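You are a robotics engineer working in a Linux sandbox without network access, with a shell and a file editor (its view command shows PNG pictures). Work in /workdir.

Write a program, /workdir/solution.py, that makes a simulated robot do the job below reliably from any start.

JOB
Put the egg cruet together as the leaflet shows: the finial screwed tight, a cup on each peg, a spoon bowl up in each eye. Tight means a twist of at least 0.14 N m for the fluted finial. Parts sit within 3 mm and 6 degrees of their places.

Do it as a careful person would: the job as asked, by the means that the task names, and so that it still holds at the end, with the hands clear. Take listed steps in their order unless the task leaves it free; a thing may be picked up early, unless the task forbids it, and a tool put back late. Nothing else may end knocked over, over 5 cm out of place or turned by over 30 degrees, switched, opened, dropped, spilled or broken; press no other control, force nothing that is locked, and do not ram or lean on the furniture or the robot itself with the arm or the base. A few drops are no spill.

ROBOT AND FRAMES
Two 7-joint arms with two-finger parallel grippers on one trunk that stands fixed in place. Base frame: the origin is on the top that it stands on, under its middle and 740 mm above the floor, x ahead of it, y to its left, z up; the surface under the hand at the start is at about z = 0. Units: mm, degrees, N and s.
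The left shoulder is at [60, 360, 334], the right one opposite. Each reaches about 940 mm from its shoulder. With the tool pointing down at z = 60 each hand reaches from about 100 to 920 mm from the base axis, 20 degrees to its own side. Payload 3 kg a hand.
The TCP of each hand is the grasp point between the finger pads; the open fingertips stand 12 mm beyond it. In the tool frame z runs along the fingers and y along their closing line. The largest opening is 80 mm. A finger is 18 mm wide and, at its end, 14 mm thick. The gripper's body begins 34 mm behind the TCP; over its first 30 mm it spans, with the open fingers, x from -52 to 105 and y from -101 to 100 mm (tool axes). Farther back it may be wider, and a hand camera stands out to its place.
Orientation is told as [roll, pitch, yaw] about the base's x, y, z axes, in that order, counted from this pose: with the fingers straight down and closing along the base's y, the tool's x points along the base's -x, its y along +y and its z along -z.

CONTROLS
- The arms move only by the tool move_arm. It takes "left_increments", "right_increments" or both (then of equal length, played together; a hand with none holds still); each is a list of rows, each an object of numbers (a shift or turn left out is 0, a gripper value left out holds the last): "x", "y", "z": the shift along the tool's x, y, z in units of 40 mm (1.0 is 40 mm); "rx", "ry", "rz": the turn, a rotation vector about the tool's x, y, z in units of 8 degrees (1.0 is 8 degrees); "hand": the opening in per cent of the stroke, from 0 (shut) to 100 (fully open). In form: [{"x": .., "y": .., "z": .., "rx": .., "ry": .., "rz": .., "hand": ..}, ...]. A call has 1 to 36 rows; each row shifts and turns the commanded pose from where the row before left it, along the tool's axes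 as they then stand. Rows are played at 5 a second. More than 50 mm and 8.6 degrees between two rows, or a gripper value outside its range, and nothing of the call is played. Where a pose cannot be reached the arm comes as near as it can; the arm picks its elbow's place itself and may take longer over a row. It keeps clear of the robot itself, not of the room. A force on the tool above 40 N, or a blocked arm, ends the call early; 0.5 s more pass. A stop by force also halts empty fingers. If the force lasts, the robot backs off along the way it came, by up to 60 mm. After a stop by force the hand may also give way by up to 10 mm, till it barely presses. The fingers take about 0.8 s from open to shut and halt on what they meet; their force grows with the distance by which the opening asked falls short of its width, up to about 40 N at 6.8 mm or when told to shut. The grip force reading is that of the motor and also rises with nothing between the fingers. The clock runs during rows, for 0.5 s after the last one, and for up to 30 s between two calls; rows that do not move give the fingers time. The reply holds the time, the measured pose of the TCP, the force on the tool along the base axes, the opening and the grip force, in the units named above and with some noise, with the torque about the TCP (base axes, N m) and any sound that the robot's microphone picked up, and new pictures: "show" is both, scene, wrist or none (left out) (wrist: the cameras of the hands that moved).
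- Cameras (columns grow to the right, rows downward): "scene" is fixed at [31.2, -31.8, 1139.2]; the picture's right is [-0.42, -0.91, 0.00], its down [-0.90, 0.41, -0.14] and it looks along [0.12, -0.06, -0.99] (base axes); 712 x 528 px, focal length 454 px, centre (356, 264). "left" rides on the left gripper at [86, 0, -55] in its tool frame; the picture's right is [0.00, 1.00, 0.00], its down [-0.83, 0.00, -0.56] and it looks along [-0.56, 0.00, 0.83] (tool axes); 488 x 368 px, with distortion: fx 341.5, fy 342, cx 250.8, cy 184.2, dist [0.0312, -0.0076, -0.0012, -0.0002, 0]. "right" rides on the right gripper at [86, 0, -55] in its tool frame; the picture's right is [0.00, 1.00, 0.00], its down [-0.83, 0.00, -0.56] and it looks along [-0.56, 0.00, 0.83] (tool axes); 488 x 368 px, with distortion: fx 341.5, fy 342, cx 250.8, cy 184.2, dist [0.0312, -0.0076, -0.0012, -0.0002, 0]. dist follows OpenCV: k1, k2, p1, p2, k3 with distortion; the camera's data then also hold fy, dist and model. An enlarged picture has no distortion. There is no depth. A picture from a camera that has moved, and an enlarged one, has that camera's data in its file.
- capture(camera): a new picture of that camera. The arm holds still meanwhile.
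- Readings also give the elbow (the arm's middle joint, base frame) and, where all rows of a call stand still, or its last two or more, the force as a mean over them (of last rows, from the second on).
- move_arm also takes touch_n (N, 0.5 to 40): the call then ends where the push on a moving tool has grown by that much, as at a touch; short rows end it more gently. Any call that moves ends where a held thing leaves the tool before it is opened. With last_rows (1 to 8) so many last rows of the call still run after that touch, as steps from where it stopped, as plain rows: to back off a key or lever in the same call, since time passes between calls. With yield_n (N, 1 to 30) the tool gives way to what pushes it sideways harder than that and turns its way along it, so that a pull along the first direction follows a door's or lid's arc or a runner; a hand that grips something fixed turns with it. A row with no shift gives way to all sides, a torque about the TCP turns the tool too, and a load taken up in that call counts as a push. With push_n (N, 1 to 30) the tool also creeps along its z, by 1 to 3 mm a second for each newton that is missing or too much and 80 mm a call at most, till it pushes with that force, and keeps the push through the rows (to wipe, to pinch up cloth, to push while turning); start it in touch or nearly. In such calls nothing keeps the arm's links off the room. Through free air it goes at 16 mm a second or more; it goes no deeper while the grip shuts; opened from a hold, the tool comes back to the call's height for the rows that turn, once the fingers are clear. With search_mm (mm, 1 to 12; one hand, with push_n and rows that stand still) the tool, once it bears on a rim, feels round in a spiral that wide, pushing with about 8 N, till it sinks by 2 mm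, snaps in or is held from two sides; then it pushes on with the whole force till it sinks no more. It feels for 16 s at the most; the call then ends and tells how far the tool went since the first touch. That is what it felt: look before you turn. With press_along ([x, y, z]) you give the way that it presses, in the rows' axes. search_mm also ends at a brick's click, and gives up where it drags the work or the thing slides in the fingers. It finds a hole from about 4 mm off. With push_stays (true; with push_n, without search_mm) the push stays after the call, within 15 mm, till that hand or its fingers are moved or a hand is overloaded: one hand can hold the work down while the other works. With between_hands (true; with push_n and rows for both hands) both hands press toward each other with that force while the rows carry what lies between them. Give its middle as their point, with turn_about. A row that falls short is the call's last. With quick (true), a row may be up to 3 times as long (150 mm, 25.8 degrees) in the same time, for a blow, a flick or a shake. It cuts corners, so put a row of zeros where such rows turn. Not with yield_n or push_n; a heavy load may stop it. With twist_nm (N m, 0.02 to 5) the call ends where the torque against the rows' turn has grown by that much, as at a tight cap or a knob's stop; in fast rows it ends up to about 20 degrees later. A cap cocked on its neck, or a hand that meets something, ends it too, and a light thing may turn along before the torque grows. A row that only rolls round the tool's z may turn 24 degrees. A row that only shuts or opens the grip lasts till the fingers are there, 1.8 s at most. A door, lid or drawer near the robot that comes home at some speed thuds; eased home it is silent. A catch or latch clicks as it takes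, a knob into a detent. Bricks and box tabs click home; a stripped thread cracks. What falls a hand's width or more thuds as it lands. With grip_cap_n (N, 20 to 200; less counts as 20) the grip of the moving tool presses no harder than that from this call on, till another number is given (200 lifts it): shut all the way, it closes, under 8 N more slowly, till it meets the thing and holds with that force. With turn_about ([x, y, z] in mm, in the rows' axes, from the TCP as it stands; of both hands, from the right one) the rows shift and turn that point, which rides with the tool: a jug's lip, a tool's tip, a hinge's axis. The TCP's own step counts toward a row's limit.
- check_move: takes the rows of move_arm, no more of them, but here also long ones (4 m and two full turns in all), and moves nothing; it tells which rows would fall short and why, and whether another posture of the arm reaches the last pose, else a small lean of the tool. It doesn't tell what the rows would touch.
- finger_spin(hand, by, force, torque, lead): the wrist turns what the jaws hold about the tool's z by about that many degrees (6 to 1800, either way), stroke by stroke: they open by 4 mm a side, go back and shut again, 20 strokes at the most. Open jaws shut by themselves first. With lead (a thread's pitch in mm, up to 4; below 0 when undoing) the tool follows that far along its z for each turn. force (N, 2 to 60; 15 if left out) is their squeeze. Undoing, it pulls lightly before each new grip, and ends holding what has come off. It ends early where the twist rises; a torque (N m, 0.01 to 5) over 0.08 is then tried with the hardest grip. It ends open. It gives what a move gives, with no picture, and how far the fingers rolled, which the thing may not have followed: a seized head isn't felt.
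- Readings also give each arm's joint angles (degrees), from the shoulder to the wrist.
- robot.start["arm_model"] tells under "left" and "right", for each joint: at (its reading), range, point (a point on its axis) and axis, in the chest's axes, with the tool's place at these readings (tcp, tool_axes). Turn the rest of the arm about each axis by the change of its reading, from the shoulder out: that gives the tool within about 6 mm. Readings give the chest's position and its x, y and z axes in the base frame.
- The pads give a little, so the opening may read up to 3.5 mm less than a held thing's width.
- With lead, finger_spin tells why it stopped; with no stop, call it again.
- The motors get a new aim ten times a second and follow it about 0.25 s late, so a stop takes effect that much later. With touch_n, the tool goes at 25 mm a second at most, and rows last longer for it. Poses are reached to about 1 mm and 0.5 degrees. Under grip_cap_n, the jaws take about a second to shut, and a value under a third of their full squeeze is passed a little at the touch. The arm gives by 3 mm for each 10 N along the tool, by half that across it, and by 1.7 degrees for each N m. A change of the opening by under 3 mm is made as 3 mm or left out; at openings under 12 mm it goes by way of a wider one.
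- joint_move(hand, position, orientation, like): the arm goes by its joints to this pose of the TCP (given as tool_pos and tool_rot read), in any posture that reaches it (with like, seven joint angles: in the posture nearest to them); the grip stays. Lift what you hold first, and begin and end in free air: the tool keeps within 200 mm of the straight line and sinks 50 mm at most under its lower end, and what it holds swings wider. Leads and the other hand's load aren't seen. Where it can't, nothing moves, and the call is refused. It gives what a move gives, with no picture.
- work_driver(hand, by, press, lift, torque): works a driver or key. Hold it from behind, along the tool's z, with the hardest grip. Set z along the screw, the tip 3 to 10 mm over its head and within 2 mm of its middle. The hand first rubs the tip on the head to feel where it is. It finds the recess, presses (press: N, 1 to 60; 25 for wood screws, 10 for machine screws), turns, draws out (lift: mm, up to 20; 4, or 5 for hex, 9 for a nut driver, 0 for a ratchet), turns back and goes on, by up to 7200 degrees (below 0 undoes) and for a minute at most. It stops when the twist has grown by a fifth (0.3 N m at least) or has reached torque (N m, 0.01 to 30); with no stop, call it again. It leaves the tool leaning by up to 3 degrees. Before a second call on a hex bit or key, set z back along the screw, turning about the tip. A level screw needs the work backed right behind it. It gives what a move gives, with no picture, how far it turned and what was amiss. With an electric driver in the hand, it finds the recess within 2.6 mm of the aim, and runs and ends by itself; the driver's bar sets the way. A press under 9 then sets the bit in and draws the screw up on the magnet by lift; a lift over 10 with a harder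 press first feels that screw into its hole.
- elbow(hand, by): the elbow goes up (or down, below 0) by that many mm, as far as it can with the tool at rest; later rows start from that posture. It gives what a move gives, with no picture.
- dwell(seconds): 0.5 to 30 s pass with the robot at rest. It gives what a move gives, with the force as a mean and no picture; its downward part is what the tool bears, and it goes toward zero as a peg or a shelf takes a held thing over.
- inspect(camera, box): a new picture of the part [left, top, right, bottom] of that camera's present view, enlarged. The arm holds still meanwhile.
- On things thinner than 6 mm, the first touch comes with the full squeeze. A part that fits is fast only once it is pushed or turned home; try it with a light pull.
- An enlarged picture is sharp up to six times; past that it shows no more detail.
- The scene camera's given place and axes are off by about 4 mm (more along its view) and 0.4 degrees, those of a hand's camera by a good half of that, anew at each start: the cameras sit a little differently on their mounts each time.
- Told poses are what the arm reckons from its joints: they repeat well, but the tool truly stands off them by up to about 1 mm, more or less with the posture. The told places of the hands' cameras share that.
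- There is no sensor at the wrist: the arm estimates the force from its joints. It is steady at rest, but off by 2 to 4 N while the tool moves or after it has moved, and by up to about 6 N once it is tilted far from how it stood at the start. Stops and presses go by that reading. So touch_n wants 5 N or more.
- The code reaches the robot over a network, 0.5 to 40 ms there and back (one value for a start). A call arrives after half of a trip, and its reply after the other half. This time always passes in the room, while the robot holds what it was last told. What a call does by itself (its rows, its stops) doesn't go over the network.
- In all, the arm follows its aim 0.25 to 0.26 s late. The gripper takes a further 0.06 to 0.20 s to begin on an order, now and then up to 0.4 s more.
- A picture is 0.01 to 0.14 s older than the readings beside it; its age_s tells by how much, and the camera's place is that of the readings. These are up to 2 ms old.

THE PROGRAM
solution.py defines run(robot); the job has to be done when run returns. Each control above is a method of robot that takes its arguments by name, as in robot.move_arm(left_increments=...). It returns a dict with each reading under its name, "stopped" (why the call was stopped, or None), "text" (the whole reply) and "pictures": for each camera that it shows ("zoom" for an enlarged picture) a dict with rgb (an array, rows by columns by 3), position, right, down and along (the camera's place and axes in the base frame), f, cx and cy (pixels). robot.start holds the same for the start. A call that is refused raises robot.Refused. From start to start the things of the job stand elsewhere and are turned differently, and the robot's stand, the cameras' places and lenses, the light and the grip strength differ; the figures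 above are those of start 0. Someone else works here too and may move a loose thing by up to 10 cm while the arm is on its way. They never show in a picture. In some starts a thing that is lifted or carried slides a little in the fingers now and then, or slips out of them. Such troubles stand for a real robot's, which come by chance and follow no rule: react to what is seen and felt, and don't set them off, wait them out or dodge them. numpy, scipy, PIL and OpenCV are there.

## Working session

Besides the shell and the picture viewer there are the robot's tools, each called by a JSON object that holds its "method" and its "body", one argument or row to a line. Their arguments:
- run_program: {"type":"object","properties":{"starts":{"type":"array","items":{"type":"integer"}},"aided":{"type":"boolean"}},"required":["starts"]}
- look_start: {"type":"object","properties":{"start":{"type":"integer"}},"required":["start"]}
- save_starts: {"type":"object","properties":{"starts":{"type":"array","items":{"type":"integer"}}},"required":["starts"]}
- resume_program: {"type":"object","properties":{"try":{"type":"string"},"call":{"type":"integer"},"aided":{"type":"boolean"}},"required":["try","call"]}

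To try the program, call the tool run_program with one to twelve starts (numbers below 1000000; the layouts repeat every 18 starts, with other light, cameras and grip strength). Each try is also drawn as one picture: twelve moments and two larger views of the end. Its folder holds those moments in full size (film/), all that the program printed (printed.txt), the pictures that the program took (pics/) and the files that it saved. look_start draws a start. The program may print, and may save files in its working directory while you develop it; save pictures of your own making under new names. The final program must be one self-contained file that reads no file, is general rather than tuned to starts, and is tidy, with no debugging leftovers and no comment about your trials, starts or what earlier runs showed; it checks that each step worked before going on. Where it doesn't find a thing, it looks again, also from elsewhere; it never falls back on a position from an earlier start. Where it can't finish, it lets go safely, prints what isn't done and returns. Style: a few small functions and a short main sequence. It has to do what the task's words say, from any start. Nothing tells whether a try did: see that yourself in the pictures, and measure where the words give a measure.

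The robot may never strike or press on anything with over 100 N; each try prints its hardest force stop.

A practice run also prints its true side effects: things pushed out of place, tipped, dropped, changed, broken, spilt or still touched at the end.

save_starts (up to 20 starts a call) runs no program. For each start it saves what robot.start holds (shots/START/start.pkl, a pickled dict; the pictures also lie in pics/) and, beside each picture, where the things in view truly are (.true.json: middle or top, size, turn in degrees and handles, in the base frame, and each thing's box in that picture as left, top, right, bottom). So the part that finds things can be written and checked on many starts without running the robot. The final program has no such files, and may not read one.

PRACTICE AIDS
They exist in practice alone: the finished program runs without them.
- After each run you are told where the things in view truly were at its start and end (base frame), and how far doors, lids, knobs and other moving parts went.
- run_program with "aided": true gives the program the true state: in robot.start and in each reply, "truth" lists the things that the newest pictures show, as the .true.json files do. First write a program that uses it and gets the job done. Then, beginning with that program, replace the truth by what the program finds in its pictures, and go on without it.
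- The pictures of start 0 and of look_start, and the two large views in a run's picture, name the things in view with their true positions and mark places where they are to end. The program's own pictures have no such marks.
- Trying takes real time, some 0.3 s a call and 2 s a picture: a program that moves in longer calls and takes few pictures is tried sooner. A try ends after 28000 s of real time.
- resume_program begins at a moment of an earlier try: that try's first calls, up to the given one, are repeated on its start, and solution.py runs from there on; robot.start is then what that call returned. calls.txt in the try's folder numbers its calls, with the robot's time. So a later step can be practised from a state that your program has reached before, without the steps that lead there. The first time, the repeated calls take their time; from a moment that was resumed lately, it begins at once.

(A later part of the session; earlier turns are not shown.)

```bash
cd /workdir; python3 -c "
import json,pickle
for s in range(18):
    d=pickle.load(open(f'shots/{s}/start.pkl','rb'))
    print('START',s,d['left_tool_pos'],d['left_tool_rot'],d['right_tool_pos'],d['right_tool_rot'],d['chest position'],d['pictures']['scene']['position'],d['pictures']['scene']['f'],d['arm_model']['left']['point'][0])
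    T={}
    for c in ['scene','left','right']:
        for t in json.load(open(f'shots/{s}/pics/000_{c}.true.json'))['things']:
            T[(t['name'],tuple(t['centre']))]=t
    for k in sorted(T):
        t=T[k]; print('   ',t['name'],t['centre'],t['size'],t['yaw'],t['tilt'],t['foot_top_z'],{a:b for a,b in t.items() if a not in ('name','centre','size','yaw','tilt','foot_top_z','box')} or '')
"
```

```text
START 0 [557.1, 57.2, 285.7] [0.0, 0.0, 0.0] [547.5, -419.1, 353.4] [0.0, 0.0, 0.1] [-0.2, 0.0, 334.1] [  31.2  -31.8 1139.2] 453.6 [60.0, 360.0, 0.0]
    black collar [97.0, 234.0, 7.0] [18.0, 18.0, 14.0] -72.0 0 [0.0, 14.0] 
    cream column [356.0, 79.0, 29.0] [21.0, 21.0, 40.0] 113.0 0 [9.0, 49.0] 
    egg spoon [254.0, -465.0, 65.0] [20.0, 5.0, 111.0] -90.0 1 [9.0, 120.0] 
    egg spoon [254.0, -415.0, 65.0] [20.0, 5.0, 111.0] -90.0 1 [9.0, 120.0] 
    egg spoon [254.0, -365.0, 65.0] [20.0, 5.0, 111.0] -90.0 1 [9.0, 120.0] 
    egg spoon [314.0, -465.0, 65.0] [20.0, 5.0, 111.0] -90.0 1 [9.0, 120.0] 
    egg spoon [314.0, -415.0, 65.0] [20.0, 5.0, 111.0] -90.0 1 [9.0, 120.0] 
    egg spoon [314.0, -366.0, 65.0] [20.0, 5.0, 111.0] -90.0 1 [9.0, 120.0] 
    plated egg cup [130.0, 158.0, 27.0] [44.0, 42.0, 54.0] 52.0 0 [0.0, 54.0] 
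    plated egg cup [273.0, 243.0, 36.0] [44.0, 42.0, 54.0] 65.0 0 [9.0, 63.0] 
    plated egg cup [364.0, 200.0, 36.0] [44.0, 42.0, 54.0] 132.0 0 [9.0, 63.0] 
    plated egg cup [438.0, 218.0, 36.0] [44.0, 42.0, 54.0] -117.0 0 [9.0, 63.0] 
    plated egg cup [481.0, 121.0, 36.0] [44.0, 42.0, 54.0] 83.0 0 [9.0, 63.0] 
    plated egg cup [546.0, 272.0, 19.0] [44.0, 42.0, 54.0] 4.0 81 [-7.0, 45.0] 
    spoon carrier [442.0, -339.0, 17.0] [62.0, 71.0, 16.0] -66.0 0 [9.0, 25.0] 
    spoon rest [450.0, 40.0, 24.0] [76.0, 76.0, 30.0] -90.0 0 [9.0, 39.0] 
START 1 [671.8, 153.0, 284.0] [0.0, 0.0, 0.0] [477.2, -444.8, 301.1] [0.0, 0.0, 0.0] [0.0, 0.1, 333.8] [ -322.8 -1356.8  1114.9] 725.3 [60.0, 360.0, 0.0]
    cream column [320.0, 46.0, 29.0] [21.0, 21.0, 40.0] -151.0 0 [9.0, 49.0] 
    cruet leaflet [628.0, -97.0, 133.0] [420.0, 193.0, 265.0] -88.0 0 [0.0, 265.0] 
    egg spoon [254.0, -465.0, 65.0] [20.0, 5.0, 111.0] -90.0 1 [9.0, 120.0] 
    egg spoon [254.0, -415.0, 65.0] [20.0, 5.0, 111.0] -90.0 1 [9.0, 120.0] 
    egg spoon [254.0, -365.0, 65.0] [20.0, 5.0, 111.0] -90.0 1 [9.0, 120.0] 
    egg spoon [314.0, -465.0, 65.0] [20.0, 5.0, 111.0] -90.0 1 [9.0, 120.0] 
    egg spoon [314.0, -415.0, 65.0] [20.0, 5.0, 111.0] -90.0 1 [9.0, 120.0] 
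    egg spoon [314.0, -366.0, 65.0] [20.0, 5.0, 111.0] -90.0 1 [9.0, 120.0] 
    fluted finial [355.0, -280.0, 29.0] [26.0, 26.0, 40.0] -90.0 0 [9.0, 49.0] 
    plated egg cup [107.0, 75.0, 27.0] [44.0, 42.0, 54.0] 19.0 0 [0.0, 54.0] 
    plated egg cup [331.0, 237.0, 36.0] [44.0, 42.0, 54.0] 89.0 0 [9.0, 63.0] 
    plated egg cup [366.0, 123.0, 36.0] [44.0, 42.0, 54.0] 175.0 0 [9.0, 63.0] 
    plated egg cup [400.0, 323.0, 18.0] [44.0, 42.0, 54.0] -1.0 82 [-6.0, 43.0] 
    plated egg cup [482.0, 263.0, 36.0] [44.0, 42.0, 54.0] -47.0 0 [9.0, 63.0] 
    spoon carrier [446.0, -324.0, 17.0] [62.0, 71.0, 16.0] -72.0 0 [9.0, 25.0] 
    spoon rest [450.0, 40.0, 24.0] [76.0, 76.0, 30.0] -90.0 0 [9.0, 39.0] 
START 2 [502.5, 104.1, 360.5] [0.0, 0.0, 0.1] [518.2, -331.7, 279.9] [0.0, -0.1, 0.1] [-0.1, 0.1, 333.9] [  20.2 -818.8  698.5] 603.9 [60.0, 360.0, 0.0]
    black collar [284.0, 141.0, 16.0] [18.0, 18.0, 14.0] 59.0 0 [9.0, 23.0] 
    cream column [373.0, 15.0, 29.0] [21.0, 21.0, 40.0] -54.0 0 [9.0, 49.0] 
    egg spoon [254.0, -465.0, 65.0] [20.0, 5.0, 111.0] -90.0 1 [9.0, 120.0] 
    egg spoon [254.0, -415.0, 65.0] [20.0, 5.0, 111.0] -90.0 1 [9.0, 120.0] 
    egg spoon [254.0, -365.0, 65.0] [20.0, 5.0, 111.0] -90.0 1 [9.0, 120.0] 
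    egg spoon [314.0, -465.0, 65.0] [20.0, 5.0, 111.0] -90.0 1 [9.0, 120.0] 
    egg spoon [314.0, -415.0, 65.0] [20.0, 5.0, 111.0] -90.0 1 [9.0, 120.0] 
    egg spoon [314.0, -366.0, 65.0] [20.0, 5.0, 111.0] -90.0 1 [9.0, 120.0] 
    fluted finial [494.0, -34.0, 22.0] [26.0, 26.0, 40.0] 152.0 90 [9.0, 35.0] 
    plated egg cup [219.0, 226.0, 36.0] [44.0, 42.0, 54.0] -172.0 0 [9.0, 63.0] 
    plated egg cup [322.0, 274.0, 36.0] [44.0, 42.0, 54.0] -10.0 0 [9.0, 63.0] 
    plated egg cup [332.0, 103.0, 36.0] [44.0, 42.0, 54.0] 95.0 0 [9.0, 63.0] 
    plated egg cup [383.0, 249.0, 36.0] [44.0, 42.0, 54.0] -91.0 0 [9.0, 63.0] 
    plated egg cup [501.0, 134.0, 36.0] [44.0, 42.0, 54.0] -36.0 0 [9.0, 63.0] 
    spoon carrier [482.0, -313.0, 17.0] [62.0, 71.0, 16.0] 6.0 0 [9.0, 25.0] 
    spoon rest [464.0, 38.0, 24.0] [76.0, 76.0, 30.0] 93.0 0 [9.0, 39.0] 
START 3 [538.9, 150.9, 342.6] [0.0, 0.0, 0.0] [488.6, -273.5, 291.0] [0.0, -0.1, -0.1] [0.1, -0.1, 334.0] [  22.6  -43.7 1079.5] 614.0 [60.0, 360.0, 0.0]
    black collar [186.0, 244.0, 9.0] [18.0, 18.0, 14.0] -85.0 90 [-4.0, 21.0] 
    cream column [328.0, 49.0, 29.0] [21.0, 21.0, 40.0] 47.0 0 [9.0, 49.0] 
    egg spoon [254.0, -465.0, 65.0] [20.0, 5.0, 111.0] -90.0 1 [9.0, 120.0] 
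    egg spoon [254.0, -415.0, 65.0] [20.0, 5.0, 111.0] -90.0 1 [9.0, 120.0] 
    egg spoon [254.0, -365.0, 65.0] [20.0, 5.0, 111.0] -90.0 1 [9.0, 120.0] 
    egg spoon [314.0, -465.0, 65.0] [20.0, 5.0, 111.0] -90.0 1 [9.0, 120.0] 
    egg spoon [314.0, -415.0, 65.0] [20.0, 5.0, 111.0] -90.0 1 [9.0, 120.0] 
    egg spoon [314.0, -366.0, 65.0] [20.0, 5.0, 111.0] -90.0 1 [9.0, 120.0] 
    plated egg cup [130.0, 94.0, 27.0] [44.0, 42.0, 54.0] -132.0 0 [0.0, 54.0] 
    plated egg cup [174.0, 2.0, 27.0] [44.0, 42.0, 54.0] 109.0 0 [0.0, 54.0] 
    plated egg cup [350.0, 135.0, 36.0] [44.0, 42.0, 54.0] -90.0 0 [9.0, 63.0] 
    plated egg cup [417.0, 250.0, 36.0] [44.0, 42.0, 54.0] 144.0 0 [9.0, 63.0] 
    plated egg cup [492.0, 197.0, 36.0] [44.0, 42.0, 54.0] -163.0 0 [9.0, 63.0] 
    plated egg cup [501.0, 275.0, 36.0] [44.0, 42.0, 54.0] -23.0 0 [9.0, 63.0] 
    spoon carrier [450.0, -280.0, 17.0] [62.0, 71.0, 16.0] -90.0 0 [9.0, 25.0] 
    spoon rest [450.0, 40.0, 24.0] [76.0, 76.0, 30.0] -90.0 0 [9.0, 39.0] 
START 4 [605.0, 51.5, 285.3] [0.0, 0.0, 0.0] [694.5, -360.2, 284.7] [0.0, 0.0, 0.0] [0.1, -0.0, 334.0] [131.6 836.7 382.2] 725.3 [60.0, 360.0, 0.0]
    black collar [210.0, 96.0, 16.0] [18.0, 18.0, 14.0] -118.0 0 [9.0, 23.0] 
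    cream column [381.0, 8.0, 29.0] [21.0, 21.0, 40.0] -87.0 0 [9.0, 49.0] 
    egg spoon [254.0, -465.0, 65.0] [20.0, 5.0, 111.0] -90.0 1 [9.0, 120.0] 
    egg spoon [254.0, -415.0, 65.0] [20.0, 5.0, 111.0] -90.0 1 [9.0, 120.0] 
    egg spoon [254.0, -365.0, 65.0] [20.0, 5.0, 111.0] -90.0 1 [9.0, 120.0] 
    egg spoon [314.0, -465.0, 65.0] [20.0, 5.0, 111.0] -90.0 1 [9.0, 120.0] 
    egg spoon [314.0, -415.0, 65.0] [20.0, 5.0, 111.0] -90.0 1 [9.0, 120.0] 
    egg spoon [314.0, -366.0, 65.0] [20.0, 5.0, 111.0] -90.0 1 [9.0, 120.0] 
    plated egg cup [120.0, 245.0, 27.0] [44.0, 42.0, 54.0] 70.0 0 [0.0, 54.0] 
    plated egg cup [267.0, 186.0, 36.0] [44.0, 42.0, 54.0] 126.0 0 [9.0, 63.0] 
    plated egg cup [343.0, 156.0, 36.0] [44.0, 42.0, 54.0] -32.0 0 [9.0, 63.0] 
    plated egg cup [406.0, 233.0, 36.0] [44.0, 42.0, 54.0] 80.0 0 [9.0, 63.0] 
    plated egg cup [421.0, 151.0, 36.0] [44.0, 42.0, 54.0] 42.0 0 [9.0, 63.0] 
    plated egg cup [550.0, 279.0, 19.0] [44.0, 42.0, 54.0] 96.0 84 [-14.0, 51.0] 
    spoon carrier [462.0, -338.0, 17.0] [62.0, 71.0, 16.0] 93.0 0 [9.0, 25.0] 
    spoon rest [450.0, 40.0, 24.0] [76.0, 76.0, 30.0] -90.0 0 [9.0, 39.0] 
START 5 [521.8, 314.8, 269.8] [0.0, 0.0, 0.0] [534.1, -191.5, 303.3] [0.0, 0.0, 0.1] [0.1, -0.0, 334.1] [  33.5 -698.7  716.2] 617.1 [60.0, 360.0, 0.0]
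    cream column [488.0, 55.0, 29.0] [21.0, 21.0, 40.0] -43.0 0 [9.0, 49.0] 
    egg spoon [254.0, -365.0, 65.0] [20.0, 5.0, 111.0] -90.0 1 [9.0, 120.0] 
    egg spoon [254.0, -315.0, 65.0] [20.0, 5.0, 111.0] -90.0 1 [9.0, 120.0] 
    egg spoon [254.0, -265.0, 65.0] [20.0, 5.0, 111.0] -90.0 1 [9.0, 120.0] 
    egg spoon [314.0, -365.0, 65.0] [20.0, 5.0, 111.0] -90.0 1 [9.0, 120.0] 
    egg spoon [314.0, -315.0, 65.0] [20.0, 5.0, 111.0] -90.0 1 [9.0, 120.0] 
    egg spoon [314.0, -266.0, 65.0] [20.0, 5.0, 111.0] -90.0 1 [9.0, 120.0] 
    fluted finial [497.0, -115.0, 22.0] [26.0, 26.0, 40.0] 38.0 90 [9.0, 35.0] 
    plated egg cup [269.0, 360.0, 36.0] [44.0, 42.0, 54.0] -165.0 0 [9.0, 63.0] 
    plated egg cup [284.0, 187.0, 36.0] [44.0, 42.0, 54.0] 31.0 0 [9.0, 63.0] 
    plated egg cup [334.0, 292.0, 36.0] [44.0, 42.0, 54.0] -176.0 0 [9.0, 63.0] 
    plated egg cup [400.0, 280.0, 36.0] [44.0, 42.0, 54.0] 34.0 0 [9.0, 63.0] 
    plated egg cup [402.0, 355.0, 36.0] [44.0, 42.0, 54.0] -178.0 0 [9.0, 63.0] 
    plated egg cup [549.0, 223.0, 18.0] [44.0, 42.0, 54.0] -94.0 82 [-6.0, 43.0] 
    spoon carrier [429.0, -236.0, 17.0] [62.0, 71.0, 16.0] 88.0 0 [9.0, 25.0] 
    spoon rest [450.0, 140.0, 24.0] [76.0, 76.0, 30.0] -90.0 0 [9.0, 39.0] 
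START 6 [554.3, 81.5, 287.6] [0.1, 0.0, 0.0] [501.3, -345.3, 297.6] [0.0, 0.1, 0.0] [0.0, 0.1, 334.0] [  85.7  -72.2 1127.8] 713.9 [60.0, 360.0, 0.0]
    black collar [274.0, 7.0, 16.0] [18.0, 18.0, 14.0] 8.0 0 [9.0, 23.0] 
    cream column [375.0, 68.0, 29.0] [21.0, 21.0, 40.0] -19.0 0 [9.0, 49.0] 
    egg spoon [254.0, -465.0, 65.0] [20.0, 5.0, 111.0] -90.0 1 [9.0, 120.0] 
    egg spoon [254.0, -415.0, 65.0] [20.0, 5.0, 111.0] -90.0 1 [9.0, 120.0] 
    egg spoon [254.0, -365.0, 65.0] [20.0, 5.0, 111.0] -90.0 1 [9.0, 120.0] 
    egg spoon [314.0, -465.0, 65.0] [20.0, 5.0, 111.0] -90.0 1 [9.0, 120.0] 
    egg spoon [314.0, -415.0, 65.0] [20.0, 5.0, 111.0] -90.0 1 [9.0, 120.0] 
    egg spoon [314.0, -366.0, 65.0] [20.0, 5.0, 111.0] -90.0 1 [9.0, 120.0] 
    plated egg cup [214.0, 45.0, 36.0] [44.0, 42.0, 54.0] -30.0 0 [9.0, 63.0] 
    plated egg cup [244.0, 266.0, 36.0] [44.0, 42.0, 54.0] -77.0 0 [9.0, 63.0] 
    plated egg cup [350.0, 220.0, 36.0] [44.0, 42.0, 54.0] -90.0 0 [9.0, 63.0] 
    plated egg cup [374.0, 324.0, 19.0] [44.0, 42.0, 54.0] -10.0 84 [-14.0, 51.0] 
    plated egg cup [476.0, 325.0, 19.0] [44.0, 42.0, 54.0] 3.0 84 [-14.0, 51.0] 
    plated egg cup [535.0, 177.0, 19.0] [44.0, 42.0, 54.0] -77.0 84 [-14.0, 51.0] 
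    spoon carrier [434.0, -321.0, 17.0] [62.0, 71.0, 16.0] -151.0 0 [9.0, 25.0] 
    spoon rest [450.0, 40.0, 24.0] [76.0, 76.0, 30.0] -90.0 0 [9.0, 39.0] 
START 7 [612.5, 62.7, 296.0] [0.0, 0.0, 0.1] [420.9, -472.4, 298.5] [0.1, 0.0, 0.0] [0.2, -0.0, 333.9] [  87.5   67.6 1103.3] 681.8 [60.0, 360.0, 0.0]
    black collar [119.0, -1.0, 7.0] [18.0, 18.0, 14.0] 44.0 0 [0.0, 14.0] 
    cream column [349.0, 55.0, 29.0] [21.0, 21.0, 40.0] 83.0 0 [9.0, 49.0] 
    egg spoon [254.0, -465.0, 65.0] [20.0, 5.0, 111.0] -90.0 1 [9.0, 120.0] 
    egg spoon [254.0, -415.0, 65.0] [20.0, 5.0, 111.0] -90.0 1 [9.0, 120.0] 
    egg spoon [254.0, -365.0, 65.0] [20.0, 5.0, 111.0] -90.0 1 [9.0, 120.0] 
    egg spoon [314.0, -465.0, 65.0] [20.0, 5.0, 111.0] -90.0 1 [9.0, 120.0] 
    egg spoon [314.0, -415.0, 65.0] [20.0, 5.0, 111.0] -90.0 1 [9.0, 120.0] 
    egg spoon [314.0, -366.0, 65.0] [20.0, 5.0, 111.0] -90.0 1 [9.0, 120.0] 
    plated egg cup [137.0, 74.0, 27.0] [44.0, 42.0, 54.0] -62.0 0 [0.0, 54.0] 
    plated egg cup [214.0, 13.0, 36.0] [44.0, 42.0, 54.0] 179.0 0 [9.0, 63.0] 
    plated egg cup [319.0, 241.0, 36.0] [44.0, 42.0, 54.0] -70.0 0 [9.0, 63.0] 
    plated egg cup [398.0, 155.0, 36.0] [44.0, 42.0, 54.0] -13.0 0 [9.0, 63.0] 
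    plated egg cup [488.0, 316.0, 19.0] [44.0, 42.0, 54.0] -39.0 84 [-11.0, 49.0] 
    plated egg cup [549.0, 173.0, 18.0] [44.0, 42.0, 54.0] -88.0 82 [-6.0, 43.0] 
    spoon carrier [476.0, -336.0, 17.0] [62.0, 71.0, 16.0] -87.0 0 [9.0, 25.0] 
    spoon rest [450.0, 40.0, 24.0] [76.0, 76.0, 30.0] -90.0 0 [9.0, 39.0] 
START 8 [567.9, 287.7, 256.4] [0.0, 0.0, 0.0] [657.9, -213.1, 333.1] [0.0, 0.0, 0.0] [0.1, 0.0, 333.9] [ 139.1 -801.8  677.5] 653.5 [60.0, 360.0, 0.0]
    black collar [257.0, 199.0, 16.0] [18.0, 18.0, 14.0] -81.0 0 [9.0, 23.0] 
    cream column [330.0, 148.0, 29.0] [21.0, 21.0, 40.0] -144.0 0 [9.0, 49.0] 
    egg spoon [254.0, -365.0, 65.0] [20.0, 5.0, 111.0] -90.0 1 [9.0, 120.0] 
    egg spoon [254.0, -315.0, 65.0] [20.0, 5.0, 111.0] -90.0 1 [9.0, 120.0] 
    egg spoon [254.0, -265.0, 65.0] [20.0, 5.0, 111.0] -90.0 1 [9.0, 120.0] 
    egg spoon [314.0, -365.0, 65.0] [20.0, 5.0, 111.0] -90.0 1 [9.0, 120.0] 
    egg spoon [314.0, -315.0, 65.0] [20.0, 5.0, 111.0] -90.0 1 [9.0, 120.0] 
    egg spoon [314.0, -266.0, 65.0] [20.0, 5.0, 111.0] -90.0 1 [9.0, 120.0] 
    plated egg cup [166.0, 136.0, 27.0] [44.0, 42.0, 54.0] 26.0 0 [0.0, 54.0] 
    plated egg cup [245.0, 356.0, 36.0] [44.0, 42.0, 54.0] -147.0 0 [9.0, 63.0] 
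    plated egg cup [354.0, 212.0, 36.0] [44.0, 42.0, 54.0] 171.0 0 [9.0, 63.0] 
    plated egg cup [394.0, 354.0, 36.0] [44.0, 42.0, 54.0] 174.0 0 [9.0, 63.0] 
    plated egg cup [487.0, 235.0, 36.0] [44.0, 42.0, 54.0] 130.0 0 [9.0, 63.0] 
    plated egg cup [536.0, 261.0, 19.0] [44.0, 42.0, 54.0] 51.0 84 [-11.0, 49.0] 
    spoon carrier [472.0, -210.0, 17.0] [62.0, 71.0, 16.0] 3.0 0 [9.0, 25.0] 
    spoon rest [450.0, 140.0, 24.0] [76.0, 76.0, 30.0] -90.0 0 [9.0, 39.0] 
START 9 [553.5, 83.2, 300.5] [0.0, 0.0, 0.0] [478.9, -508.8, 362.7] [0.0, 0.1, 0.1] [0.2, 0.1, 333.9] [  65.1 -746.2  847.8] 723.6 [60.0, 360.0, 0.0]
    black collar [236.0, 78.0, 16.0] [18.0, 18.0, 14.0] -84.0 0 [9.0, 23.0] 
    cream column [381.0, 39.0, 29.0] [21.0, 21.0, 40.0] -19.0 0 [9.0, 49.0] 
    egg spoon [254.0, -465.0, 65.0] [20.0, 5.0, 111.0] -90.0 1 [9.0, 120.0] 
    egg spoon [254.0, -415.0, 65.0] [20.0, 5.0, 111.0] -90.0 1 [9.0, 120.0] 
    egg spoon [254.0, -365.0, 65.0] [20.0, 5.0, 111.0] -90.0 1 [9.0, 120.0] 
    egg spoon [314.0, -465.0, 65.0] [20.0, 5.0, 111.0] -90.0 1 [9.0, 120.0] 
    egg spoon [314.0, -415.0, 65.0] [20.0, 5.0, 111.0] -90.0 1 [9.0, 120.0] 
    egg spoon [314.0, -366.0, 65.0] [20.0, 5.0, 111.0] -90.0 1 [9.0, 120.0] 
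    plated egg cup [142.0, 157.0, 27.0] [44.0, 42.0, 54.0] -148.0 0 [0.0, 54.0] 
    plated egg cup [229.0, 276.0, 36.0] [44.0, 42.0, 54.0] 178.0 0 [9.0, 63.0] 
    plated egg cup [312.0, 55.0, 36.0] [44.0, 42.0, 54.0] -175.0 0 [9.0, 63.0] 
    plated egg cup [331.0, 150.0, 36.0] [44.0, 42.0, 54.0] 2.0 0 [9.0, 63.0] 
    plated egg cup [354.0, 278.0, 36.0] [44.0, 42.0, 54.0] 79.0 0 [9.0, 63.0] 
    plated egg cup [420.0, 322.0, 19.0] [44.0, 42.0, 54.0] 25.0 84 [-11.0, 49.0] 
    spoon carrier [439.0, -284.0, 17.0] [62.0, 71.0, 16.0] -135.0 0 [9.0, 25.0] 
    spoon rest [471.0, 58.0, 24.0] [76.0, 76.0, 30.0] 162.0 0 [9.0, 39.0] 
START 10 [552.3, 124.8, 267.4] [0.0, 0.0, 0.0] [439.2, -325.4, 339.7] [0.0, 0.0, 0.0] [0.0, 0.0, 333.9] [  93.  -798.   765.7] 578.2 [60.0, 360.0, 0.0]
    black collar [274.0, 72.0, 16.0] [18.0, 18.0, 14.0] 51.0 0 [9.0, 23.0] 
    cream column [378.0, 28.0, 29.0] [21.0, 21.0, 40.0] -173.0 0 [9.0, 49.0] 
    egg spoon [254.0, -465.0, 65.0] [20.0, 5.0, 111.0] -90.0 1 [9.0, 120.0] 
    egg spoon [254.0, -415.0, 65.0] [20.0, 5.0, 111.0] -90.0 1 [9.0, 120.0] 
    egg spoon [254.0, -365.0, 65.0] [20.0, 5.0, 111.0] -90.0 1 [9.0, 120.0] 
    egg spoon [314.0, -465.0, 65.0] [20.0, 5.0, 111.0] -90.0 1 [9.0, 120.0] 
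    egg spoon [314.0, -415.0, 65.0] [20.0, 5.0, 111.0] -90.0 1 [9.0, 120.0] 
    egg spoon [314.0, -366.0, 65.0] [20.0, 5.0, 111.0] -90.0 1 [9.0, 120.0] 
    plated egg cup [171.0, 209.0, 19.0] [44.0, 42.0, 54.0] -165.0 82 [-8.0, 47.0] 
    plated egg cup [215.0, 256.0, 36.0] [44.0, 42.0, 54.0] 26.0 0 [9.0, 63.0] 
    plated egg cup [323.0, 218.0, 36.0] [44.0, 42.0, 54.0] 104.0 0 [9.0, 63.0] 
    plated egg cup [396.0, 233.0, 36.0] [44.0, 42.0, 54.0] -84.0 0 [9.0, 63.0] 
    plated egg cup [454.0, 163.0, 36.0] [44.0, 42.0, 54.0] -167.0 0 [9.0, 63.0] 
    plated egg cup [483.0, 242.0, 36.0] [44.0, 42.0, 54.0] -159.0 0 [9.0, 63.0] 
    spoon carrier [418.0, -302.0, 17.0] [62.0, 71.0, 16.0] 13.0 0 [9.0, 25.0] 
    spoon rest [450.0, 40.0, 24.0] [76.0, 76.0, 30.0] -90.0 0 [9.0, 39.0] 
START 11 [610.8, 240.7, 257.7] [0.0, 0.0, 0.0] [516.9, -211.5, 300.8] [0.0, 0.0, 0.0] [0.2, -0.0, 334.1] [-99.5  -5.2 889.5] 270.8 [60.0, 360.0, 0.0]
    black collar [268.0, 375.0, 16.0] [18.0, 18.0, 14.0] -136.0 0 [9.0, 23.0] 
    cream column [327.0, 188.0, 29.0] [21.0, 21.0, 40.0] -159.0 0 [9.0, 49.0] 
    cruet board [355.0, -20.0, 22.0] [800.0, 300.0, 44.0] -90.0 0 [0.0, 44.0] 
    cruet leaflet [627.0, -32.0, 133.0] [420.0, 193.0, 265.0] -89.0 0 [0.0, 265.0] 
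    cruet stand [355.0, -20.0, 73.0] [209.0, 209.0, 128.0] -90.0 0 [9.0, 137.0] 
    egg spoon [314.0, -266.0, 65.0] [20.0, 5.0, 111.0] -90.0 1 [9.0, 120.0] 
    fluted finial [355.0, -180.0, 29.0] [26.0, 26.0, 40.0] -90.0 0 [9.0, 49.0] 
    plated egg cup [136.0, 104.0, 27.0] [44.0, 42.0, 54.0] 3.0 0 [0.0, 54.0] 
    plated egg cup [219.0, 159.0, 36.0] [44.0, 42.0, 54.0] 39.0 0 [9.0, 63.0] 
    plated egg cup [357.0, 295.0, 36.0] [44.0, 42.0, 54.0] -148.0 0 [9.0, 63.0] 
    plated egg cup [440.0, 235.0, 36.0] [44.0, 42.0, 54.0] -90.0 0 [9.0, 63.0] 
    plated egg cup [459.0, 336.0, 36.0] [44.0, 42.0, 54.0] 172.0 0 [9.0, 63.0] 
    plated egg cup [549.0, 306.0, 19.0] [44.0, 42.0, 54.0] 91.0 84 [-11.0, 49.0] 
    spoon carrier [450.0, -180.0, 17.0] [62.0, 71.0, 16.0] -90.0 0 [9.0, 25.0] 
    spoon rest [450.0, 140.0, 24.0] [76.0, 76.0, 30.0] -90.0 0 [9.0, 39.0] 
START 12 [560.1, 114.8, 323.4] [0.0, 0.0, 0.1] [528.1, -391.1, 339.5] [0.0, 0.0, 0.0] [0.0, -0.3, 334.1] [  54.1 -821.   744.4] 619.0 [60.0, 360.0, 0.0]
    black collar [195.0, 264.0, 7.0] [18.0, 18.0, 14.0] 126.0 0 [0.0, 14.0] 
    cream column [373.0, 87.0, 29.0] [21.0, 21.0, 40.0] -164.0 0 [9.0, 49.0] 
    egg spoon [254.0, -465.0, 65.0] [20.0, 5.0, 111.0] -90.0 1 [9.0, 120.0] 
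    egg spoon [254.0, -415.0, 65.0] [20.0, 5.0, 111.0] -90.0 1 [9.0, 120.0] 
    egg spoon [254.0, -365.0, 65.0] [20.0, 5.0, 111.0] -90.0 1 [9.0, 120.0] 
    egg spoon [314.0, -465.0, 65.0] [20.0, 5.0, 111.0] -90.0 1 [9.0, 120.0] 
    egg spoon [314.0, -415.0, 65.0] [20.0, 5.0, 111.0] -90.0 1 [9.0, 120.0] 
    egg spoon [314.0, -366.0, 65.0] [20.0, 5.0, 111.0] -90.0 1 [9.0, 120.0] 
    fluted finial [381.0, -332.0, 22.0] [26.0, 26.0, 40.0] -49.0 90 [9.0, 35.0] 
    plated egg cup [257.0, 73.0, 36.0] [44.0, 42.0, 54.0] -150.0 0 [9.0, 63.0] 
    plated egg cup [324.0, 169.0, 36.0] [44.0, 42.0, 54.0] 140.0 0 [9.0, 63.0] 
    plated egg cup [379.0, 248.0, 36.0] [44.0, 42.0, 54.0] -128.0 0 [9.0, 63.0] 
    plated egg cup [457.0, 146.0, 36.0] [44.0, 42.0, 54.0] -5.0 0 [9.0, 63.0] 
    plated egg cup [552.0, 206.0, 19.0] [44.0, 42.0, 54.0] 70.0 84 [-11.0, 49.0] 
    spoon carrier [482.0, -304.0, 17.0] [62.0, 71.0, 16.0] 16.0 0 [9.0, 25.0] 
    spoon rest [450.0, 40.0, 24.0] [76.0, 76.0, 30.0] -90.0 0 [9.0, 39.0] 
START 13 [619.4, 322.7, 302.8] [0.0, 0.0, 0.1] [599.1, -165.7, 301.9] [0.0, -0.1, 0.0] [0.0, 0.0, 334.1] [ 43.5 812.  684.2] 675.8 [60.0, 360.0, 0.0]
    black collar [286.0, 371.0, 16.0] [18.0, 18.0, 14.0] -107.0 0 [9.0, 23.0] 
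    cream column [328.0, 162.0, 29.0] [21.0, 21.0, 40.0] 162.0 0 [9.0, 49.0] 
    egg spoon [254.0, -365.0, 65.0] [20.0, 5.0, 111.0] -90.0 1 [9.0, 120.0] 
    egg spoon [254.0, -315.0, 65.0] [20.0, 5.0, 111.0] -90.0 1 [9.0, 120.0] 
    egg spoon [254.0, -265.0, 65.0] [20.0, 5.0, 111.0] -90.0 1 [9.0, 120.0] 
    egg spoon [314.0, -365.0, 65.0] [20.0, 5.0, 111.0] -90.0 1 [9.0, 120.0] 
    egg spoon [314.0, -315.0, 65.0] [20.0, 5.0, 111.0] -90.0 1 [9.0, 120.0] 
    egg spoon [314.0, -266.0, 65.0] [20.0, 5.0, 111.0] -90.0 1 [9.0, 120.0] 
    fluted finial [381.0, -178.0, 22.0] [26.0, 26.0, 40.0] 63.0 90 [9.0, 35.0] 
    plated egg cup [172.0, 95.0, 27.0] [44.0, 42.0, 54.0] -56.0 0 [0.0, 54.0] 
    plated egg cup [333.0, 248.0, 36.0] [44.0, 42.0, 54.0] -72.0 0 [9.0, 63.0] 
    plated egg cup [406.0, 239.0, 36.0] [44.0, 42.0, 54.0] -171.0 0 [9.0, 63.0] 
    plated egg cup [428.0, 379.0, 36.0] [44.0, 42.0, 54.0] 168.0 0 [9.0, 63.0] 
    plated egg cup [576.0, 400.0, 19.0] [44.0, 42.0, 54.0] -48.0 84 [-11.0, 49.0] 
    spoon carrier [463.0, -214.0, 17.0] [62.0, 71.0, 16.0] 31.0 0 [9.0, 25.0] 
    spoon rest [450.0, 140.0, 24.0] [76.0, 76.0, 30.0] -90.0 0 [9.0, 39.0] 
START 14 [596.6, 77.9, 338.9] [0.0, 0.1, 0.1] [489.5, -383.8, 300.4] [0.0, 0.0, 0.1] [0.0, -0.0, 334.0] [  17.1 -758.2  767.8] 612.2 [60.0, 360.0, 0.0]
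    cream column [488.0, -143.0, 29.0] [21.0, 21.0, 40.0] 33.0 0 [9.0, 49.0] 
    egg spoon [254.0, -465.0, 65.0] [20.0, 5.0, 111.0] -90.0 1 [9.0, 120.0] 
    egg spoon [254.0, -415.0, 65.0] [20.0, 5.0, 111.0] -90.0 1 [9.0, 120.0] 
    egg spoon [254.0, -365.0, 65.0] [20.0, 5.0, 111.0] -90.0 1 [9.0, 120.0] 
    egg spoon [314.0, -465.0, 65.0] [20.0, 5.0, 111.0] -90.0 1 [9.0, 120.0] 
    egg spoon [314.0, -415.0, 65.0] [20.0, 5.0, 111.0] -90.0 1 [9.0, 120.0] 
    egg spoon [314.0, -366.0, 65.0] [20.0, 5.0, 111.0] -90.0 1 [9.0, 120.0] 
    fluted finial [344.0, -303.0, 22.0] [26.0, 26.0, 40.0] -18.0 90 [9.0, 35.0] 
    plated egg cup [156.0, 169.0, 27.0] [44.0, 42.0, 54.0] 48.0 0 [0.0, 54.0] 
    plated egg cup [234.0, 29.0, 36.0] [44.0, 42.0, 54.0] 107.0 0 [9.0, 63.0] 
    plated egg cup [332.0, 138.0, 36.0] [44.0, 42.0, 54.0] 118.0 0 [9.0, 63.0] 
    plated egg cup [343.0, 269.0, 36.0] [44.0, 42.0, 54.0] 25.0 0 [9.0, 63.0] 
    plated egg cup [445.0, 198.0, 36.0] [44.0, 42.0, 54.0] 11.0 0 [9.0, 63.0] 
    plated egg cup [470.0, 134.0, 36.0] [44.0, 42.0, 54.0] -5.0 0 [9.0, 63.0] 
    spoon carrier [414.0, -337.0, 17.0] [62.0, 71.0, 16.0] -172.0 0 [9.0, 25.0] 
    spoon rest [450.0, 40.0, 24.0] [76.0, 76.0, 30.0] -90.0 0 [9.0, 39.0] 
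START 15 [504.8, 443.2, 254.4] [0.0, 0.0, 0.0] [560.6, -66.3, 281.3] [0.0, 0.0, 0.0] [0.1, -0.1, 334.2] [  37.4   35.7 1129.2] 591.4 [60.0, 360.0, 0.0]
    black collar [115.0, 207.0, 7.0] [18.0, 18.0, 14.0] -137.0 0 [0.0, 14.0] 
    cream column [321.0, 215.0, 29.0] [21.0, 21.0, 40.0] -36.0 0 [9.0, 49.0] 
    egg spoon [254.0, -265.0, 65.0] [20.0, 5.0, 111.0] -90.0 1 [9.0, 120.0] 
    egg spoon [254.0, -215.0, 65.0] [20.0, 5.0, 111.0] -90.0 1 [9.0, 120.0] 
    egg spoon [254.0, -165.0, 65.0] [20.0, 5.0, 111.0] -90.0 1 [9.0, 120.0] 
    egg spoon [314.0, -265.0, 65.0] [20.0, 5.0, 111.0] -90.0 1 [9.0, 120.0] 
    egg spoon [314.0, -215.0, 65.0] [20.0, 5.0, 111.0] -90.0 1 [9.0, 120.0] 
    egg spoon [314.0, -166.0, 65.0] [20.0, 5.0, 111.0] -90.0 1 [9.0, 120.0] 
    plated egg cup [231.0, 312.0, 36.0] [44.0, 42.0, 54.0] 177.0 0 [9.0, 63.0] 
    plated egg cup [258.0, 522.0, 18.0] [44.0, 42.0, 54.0] -4.0 82 [-6.0, 43.0] 
    plated egg cup [318.0, 306.0, 36.0] [44.0, 42.0, 54.0] -93.0 0 [9.0, 63.0] 
    plated egg cup [426.0, 317.0, 36.0] [44.0, 42.0, 54.0] -163.0 0 [9.0, 63.0] 
    plated egg cup [471.0, 408.0, 36.0] [44.0, 42.0, 54.0] -177.0 0 [9.0, 63.0] 
    plated egg cup [497.0, 525.0, 19.0] [44.0, 42.0, 54.0] 90.0 81 [-7.0, 45.0] 
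    spoon carrier [466.0, -106.0, 17.0] [62.0, 71.0, 16.0] -76.0 0 [9.0, 25.0] 
    spoon rest [450.0, 240.0, 24.0] [76.0, 76.0, 30.0] -90.0 0 [9.0, 39.0] 
START 16 [548.3, 112.8, 293.2] [0.1, 0.1, 0.0] [582.3, -307.9, 359.9] [0.0, -0.1, -0.1] [-0.1, 0.1, 333.9] [  19.8 -784.8  745.1] 557.9 [60.0, 360.0, 0.0]
    cream column [502.0, -253.0, 29.0] [21.0, 21.0, 40.0] -71.0 0 [9.0, 49.0] 
    cruet leaflet [630.0, -120.0, 133.0] [420.0, 193.0, 265.0] -90.0 0 [0.0, 265.0] 
    egg spoon [254.0, -465.0, 65.0] [20.0, 5.0, 111.0] -90.0 1 [9.0, 120.0] 
    egg spoon [254.0, -415.0, 65.0] [20.0, 5.0, 111.0] -90.0 1 [9.0, 120.0] 
    egg spoon [254.0, -365.0, 65.0] [20.0, 5.0, 111.0] -90.0 1 [9.0, 120.0] 
    egg spoon [314.0, -465.0, 65.0] [20.0, 5.0, 111.0] -90.0 1 [9.0, 120.0] 
    egg spoon [314.0, -415.0, 65.0] [20.0, 5.0, 111.0] -90.0 1 [9.0, 120.0] 
    egg spoon [314.0, -366.0, 65.0] [20.0, 5.0, 111.0] -90.0 1 [9.0, 120.0] 
    fluted finial [501.0, -32.0, 22.0] [26.0, 26.0, 40.0] 144.0 90 [9.0, 35.0] 
    plated egg cup [252.0, 265.0, 36.0] [44.0, 42.0, 54.0] 81.0 0 [9.0, 63.0] 
    plated egg cup [365.0, 263.0, 36.0] [44.0, 42.0, 54.0] 27.0 0 [9.0, 63.0] 
    plated egg cup [395.0, 182.0, 36.0] [44.0, 42.0, 54.0] -179.0 0 [9.0, 63.0] 
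    plated egg cup [451.0, 330.0, 19.0] [44.0, 42.0, 54.0] 174.0 84 [-14.0, 51.0] 
    plated egg cup [479.0, 210.0, 36.0] [44.0, 42.0, 54.0] -84.0 0 [9.0, 63.0] 
    spoon carrier [433.0, -321.0, 17.0] [62.0, 71.0, 16.0] -180.0 0 [9.0, 25.0] 
    spoon rest [450.0, 40.0, 24.0] [76.0, 76.0, 30.0] -90.0 0 [9.0, 39.0] 
START 17 [602.4, 261.3, 359.1] [0.0, 0.0, 0.0] [622.4, -205.5, 304.0] [-0.1, 0.1, 0.0] [0.0, -0.0, 333.8] [  17.1  -72.1 1111.5] 725.3 [60.0, 360.0, 0.0]
    black collar [256.0, 235.0, 16.0] [18.0, 18.0, 14.0] 10.0 0 [9.0, 23.0] 
    cream column [337.0, 180.0, 29.0] [21.0, 21.0, 40.0] -45.0 0 [9.0, 49.0] 
    egg spoon [254.0, -365.0, 65.0] [20.0, 5.0, 111.0] -90.0 1 [9.0, 120.0] 
    egg spoon [254.0, -315.0, 65.0] [20.0, 5.0, 111.0] -90.0 1 [9.0, 120.0] 
    egg spoon [254.0, -265.0, 65.0] [20.0, 5.0, 111.0] -90.0 1 [9.0, 120.0] 
    egg spoon [314.0, -365.0, 65.0] [20.0, 5.0, 111.0] -90.0 1 [9.0, 120.0] 
    egg spoon [314.0, -315.0, 65.0] [20.0, 5.0, 111.0] -90.0 1 [9.0, 120.0] 
    egg spoon [314.0, -266.0, 65.0] [20.0, 5.0, 111.0] -90.0 1 [9.0, 120.0] 
    plated egg cup [211.0, 298.0, 36.0] [44.0, 42.0, 54.0] -91.0 0 [9.0, 63.0] 
    plated egg cup [229.0, 377.0, 36.0] [44.0, 42.0, 54.0] 84.0 0 [9.0, 63.0] 
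    plated egg cup [374.0, 312.0, 36.0] [44.0, 42.0, 54.0] 147.0 0 [9.0, 63.0] 
    plated egg cup [442.0, 426.0, 19.0] [44.0, 42.0, 54.0] 2.0 84 [-14.0, 51.0] 
    plated egg cup [466.0, 298.0, 36.0] [44.0, 42.0, 54.0] 2.0 0 [9.0, 63.0] 
    plated egg cup [472.0, 231.0, 36.0] [44.0, 42.0, 54.0] 3.0 0 [9.0, 63.0] 
    spoon carrier [414.0, -185.0, 17.0] [62.0, 71.0, 16.0] -92.0 0 [9.0, 25.0] 
    spoon rest [465.0, 152.0, 24.0] [76.0, 76.0, 30.0] -6.0 0 [9.0, 39.0] 
```

```bash
cd /workdir; mkdir -p v; python3 -c "
import cv2,numpy as np
for g in range(3):
    ims=[cv2.imread(f'shots/{s}/pics/000_scene.png') for s in range(g*6,g*6+6)]
    for i,im in enumerate(ims): cv2.putText(im,str(g*6+i),(5,30),0,1,(0,255,255),2)
    cv2.imwrite(f'v/m{g}.png',np.vstack([np.hstack(ims[:3]),np.hstack(ims[3:])]))
"
```

```text
(no output)
```

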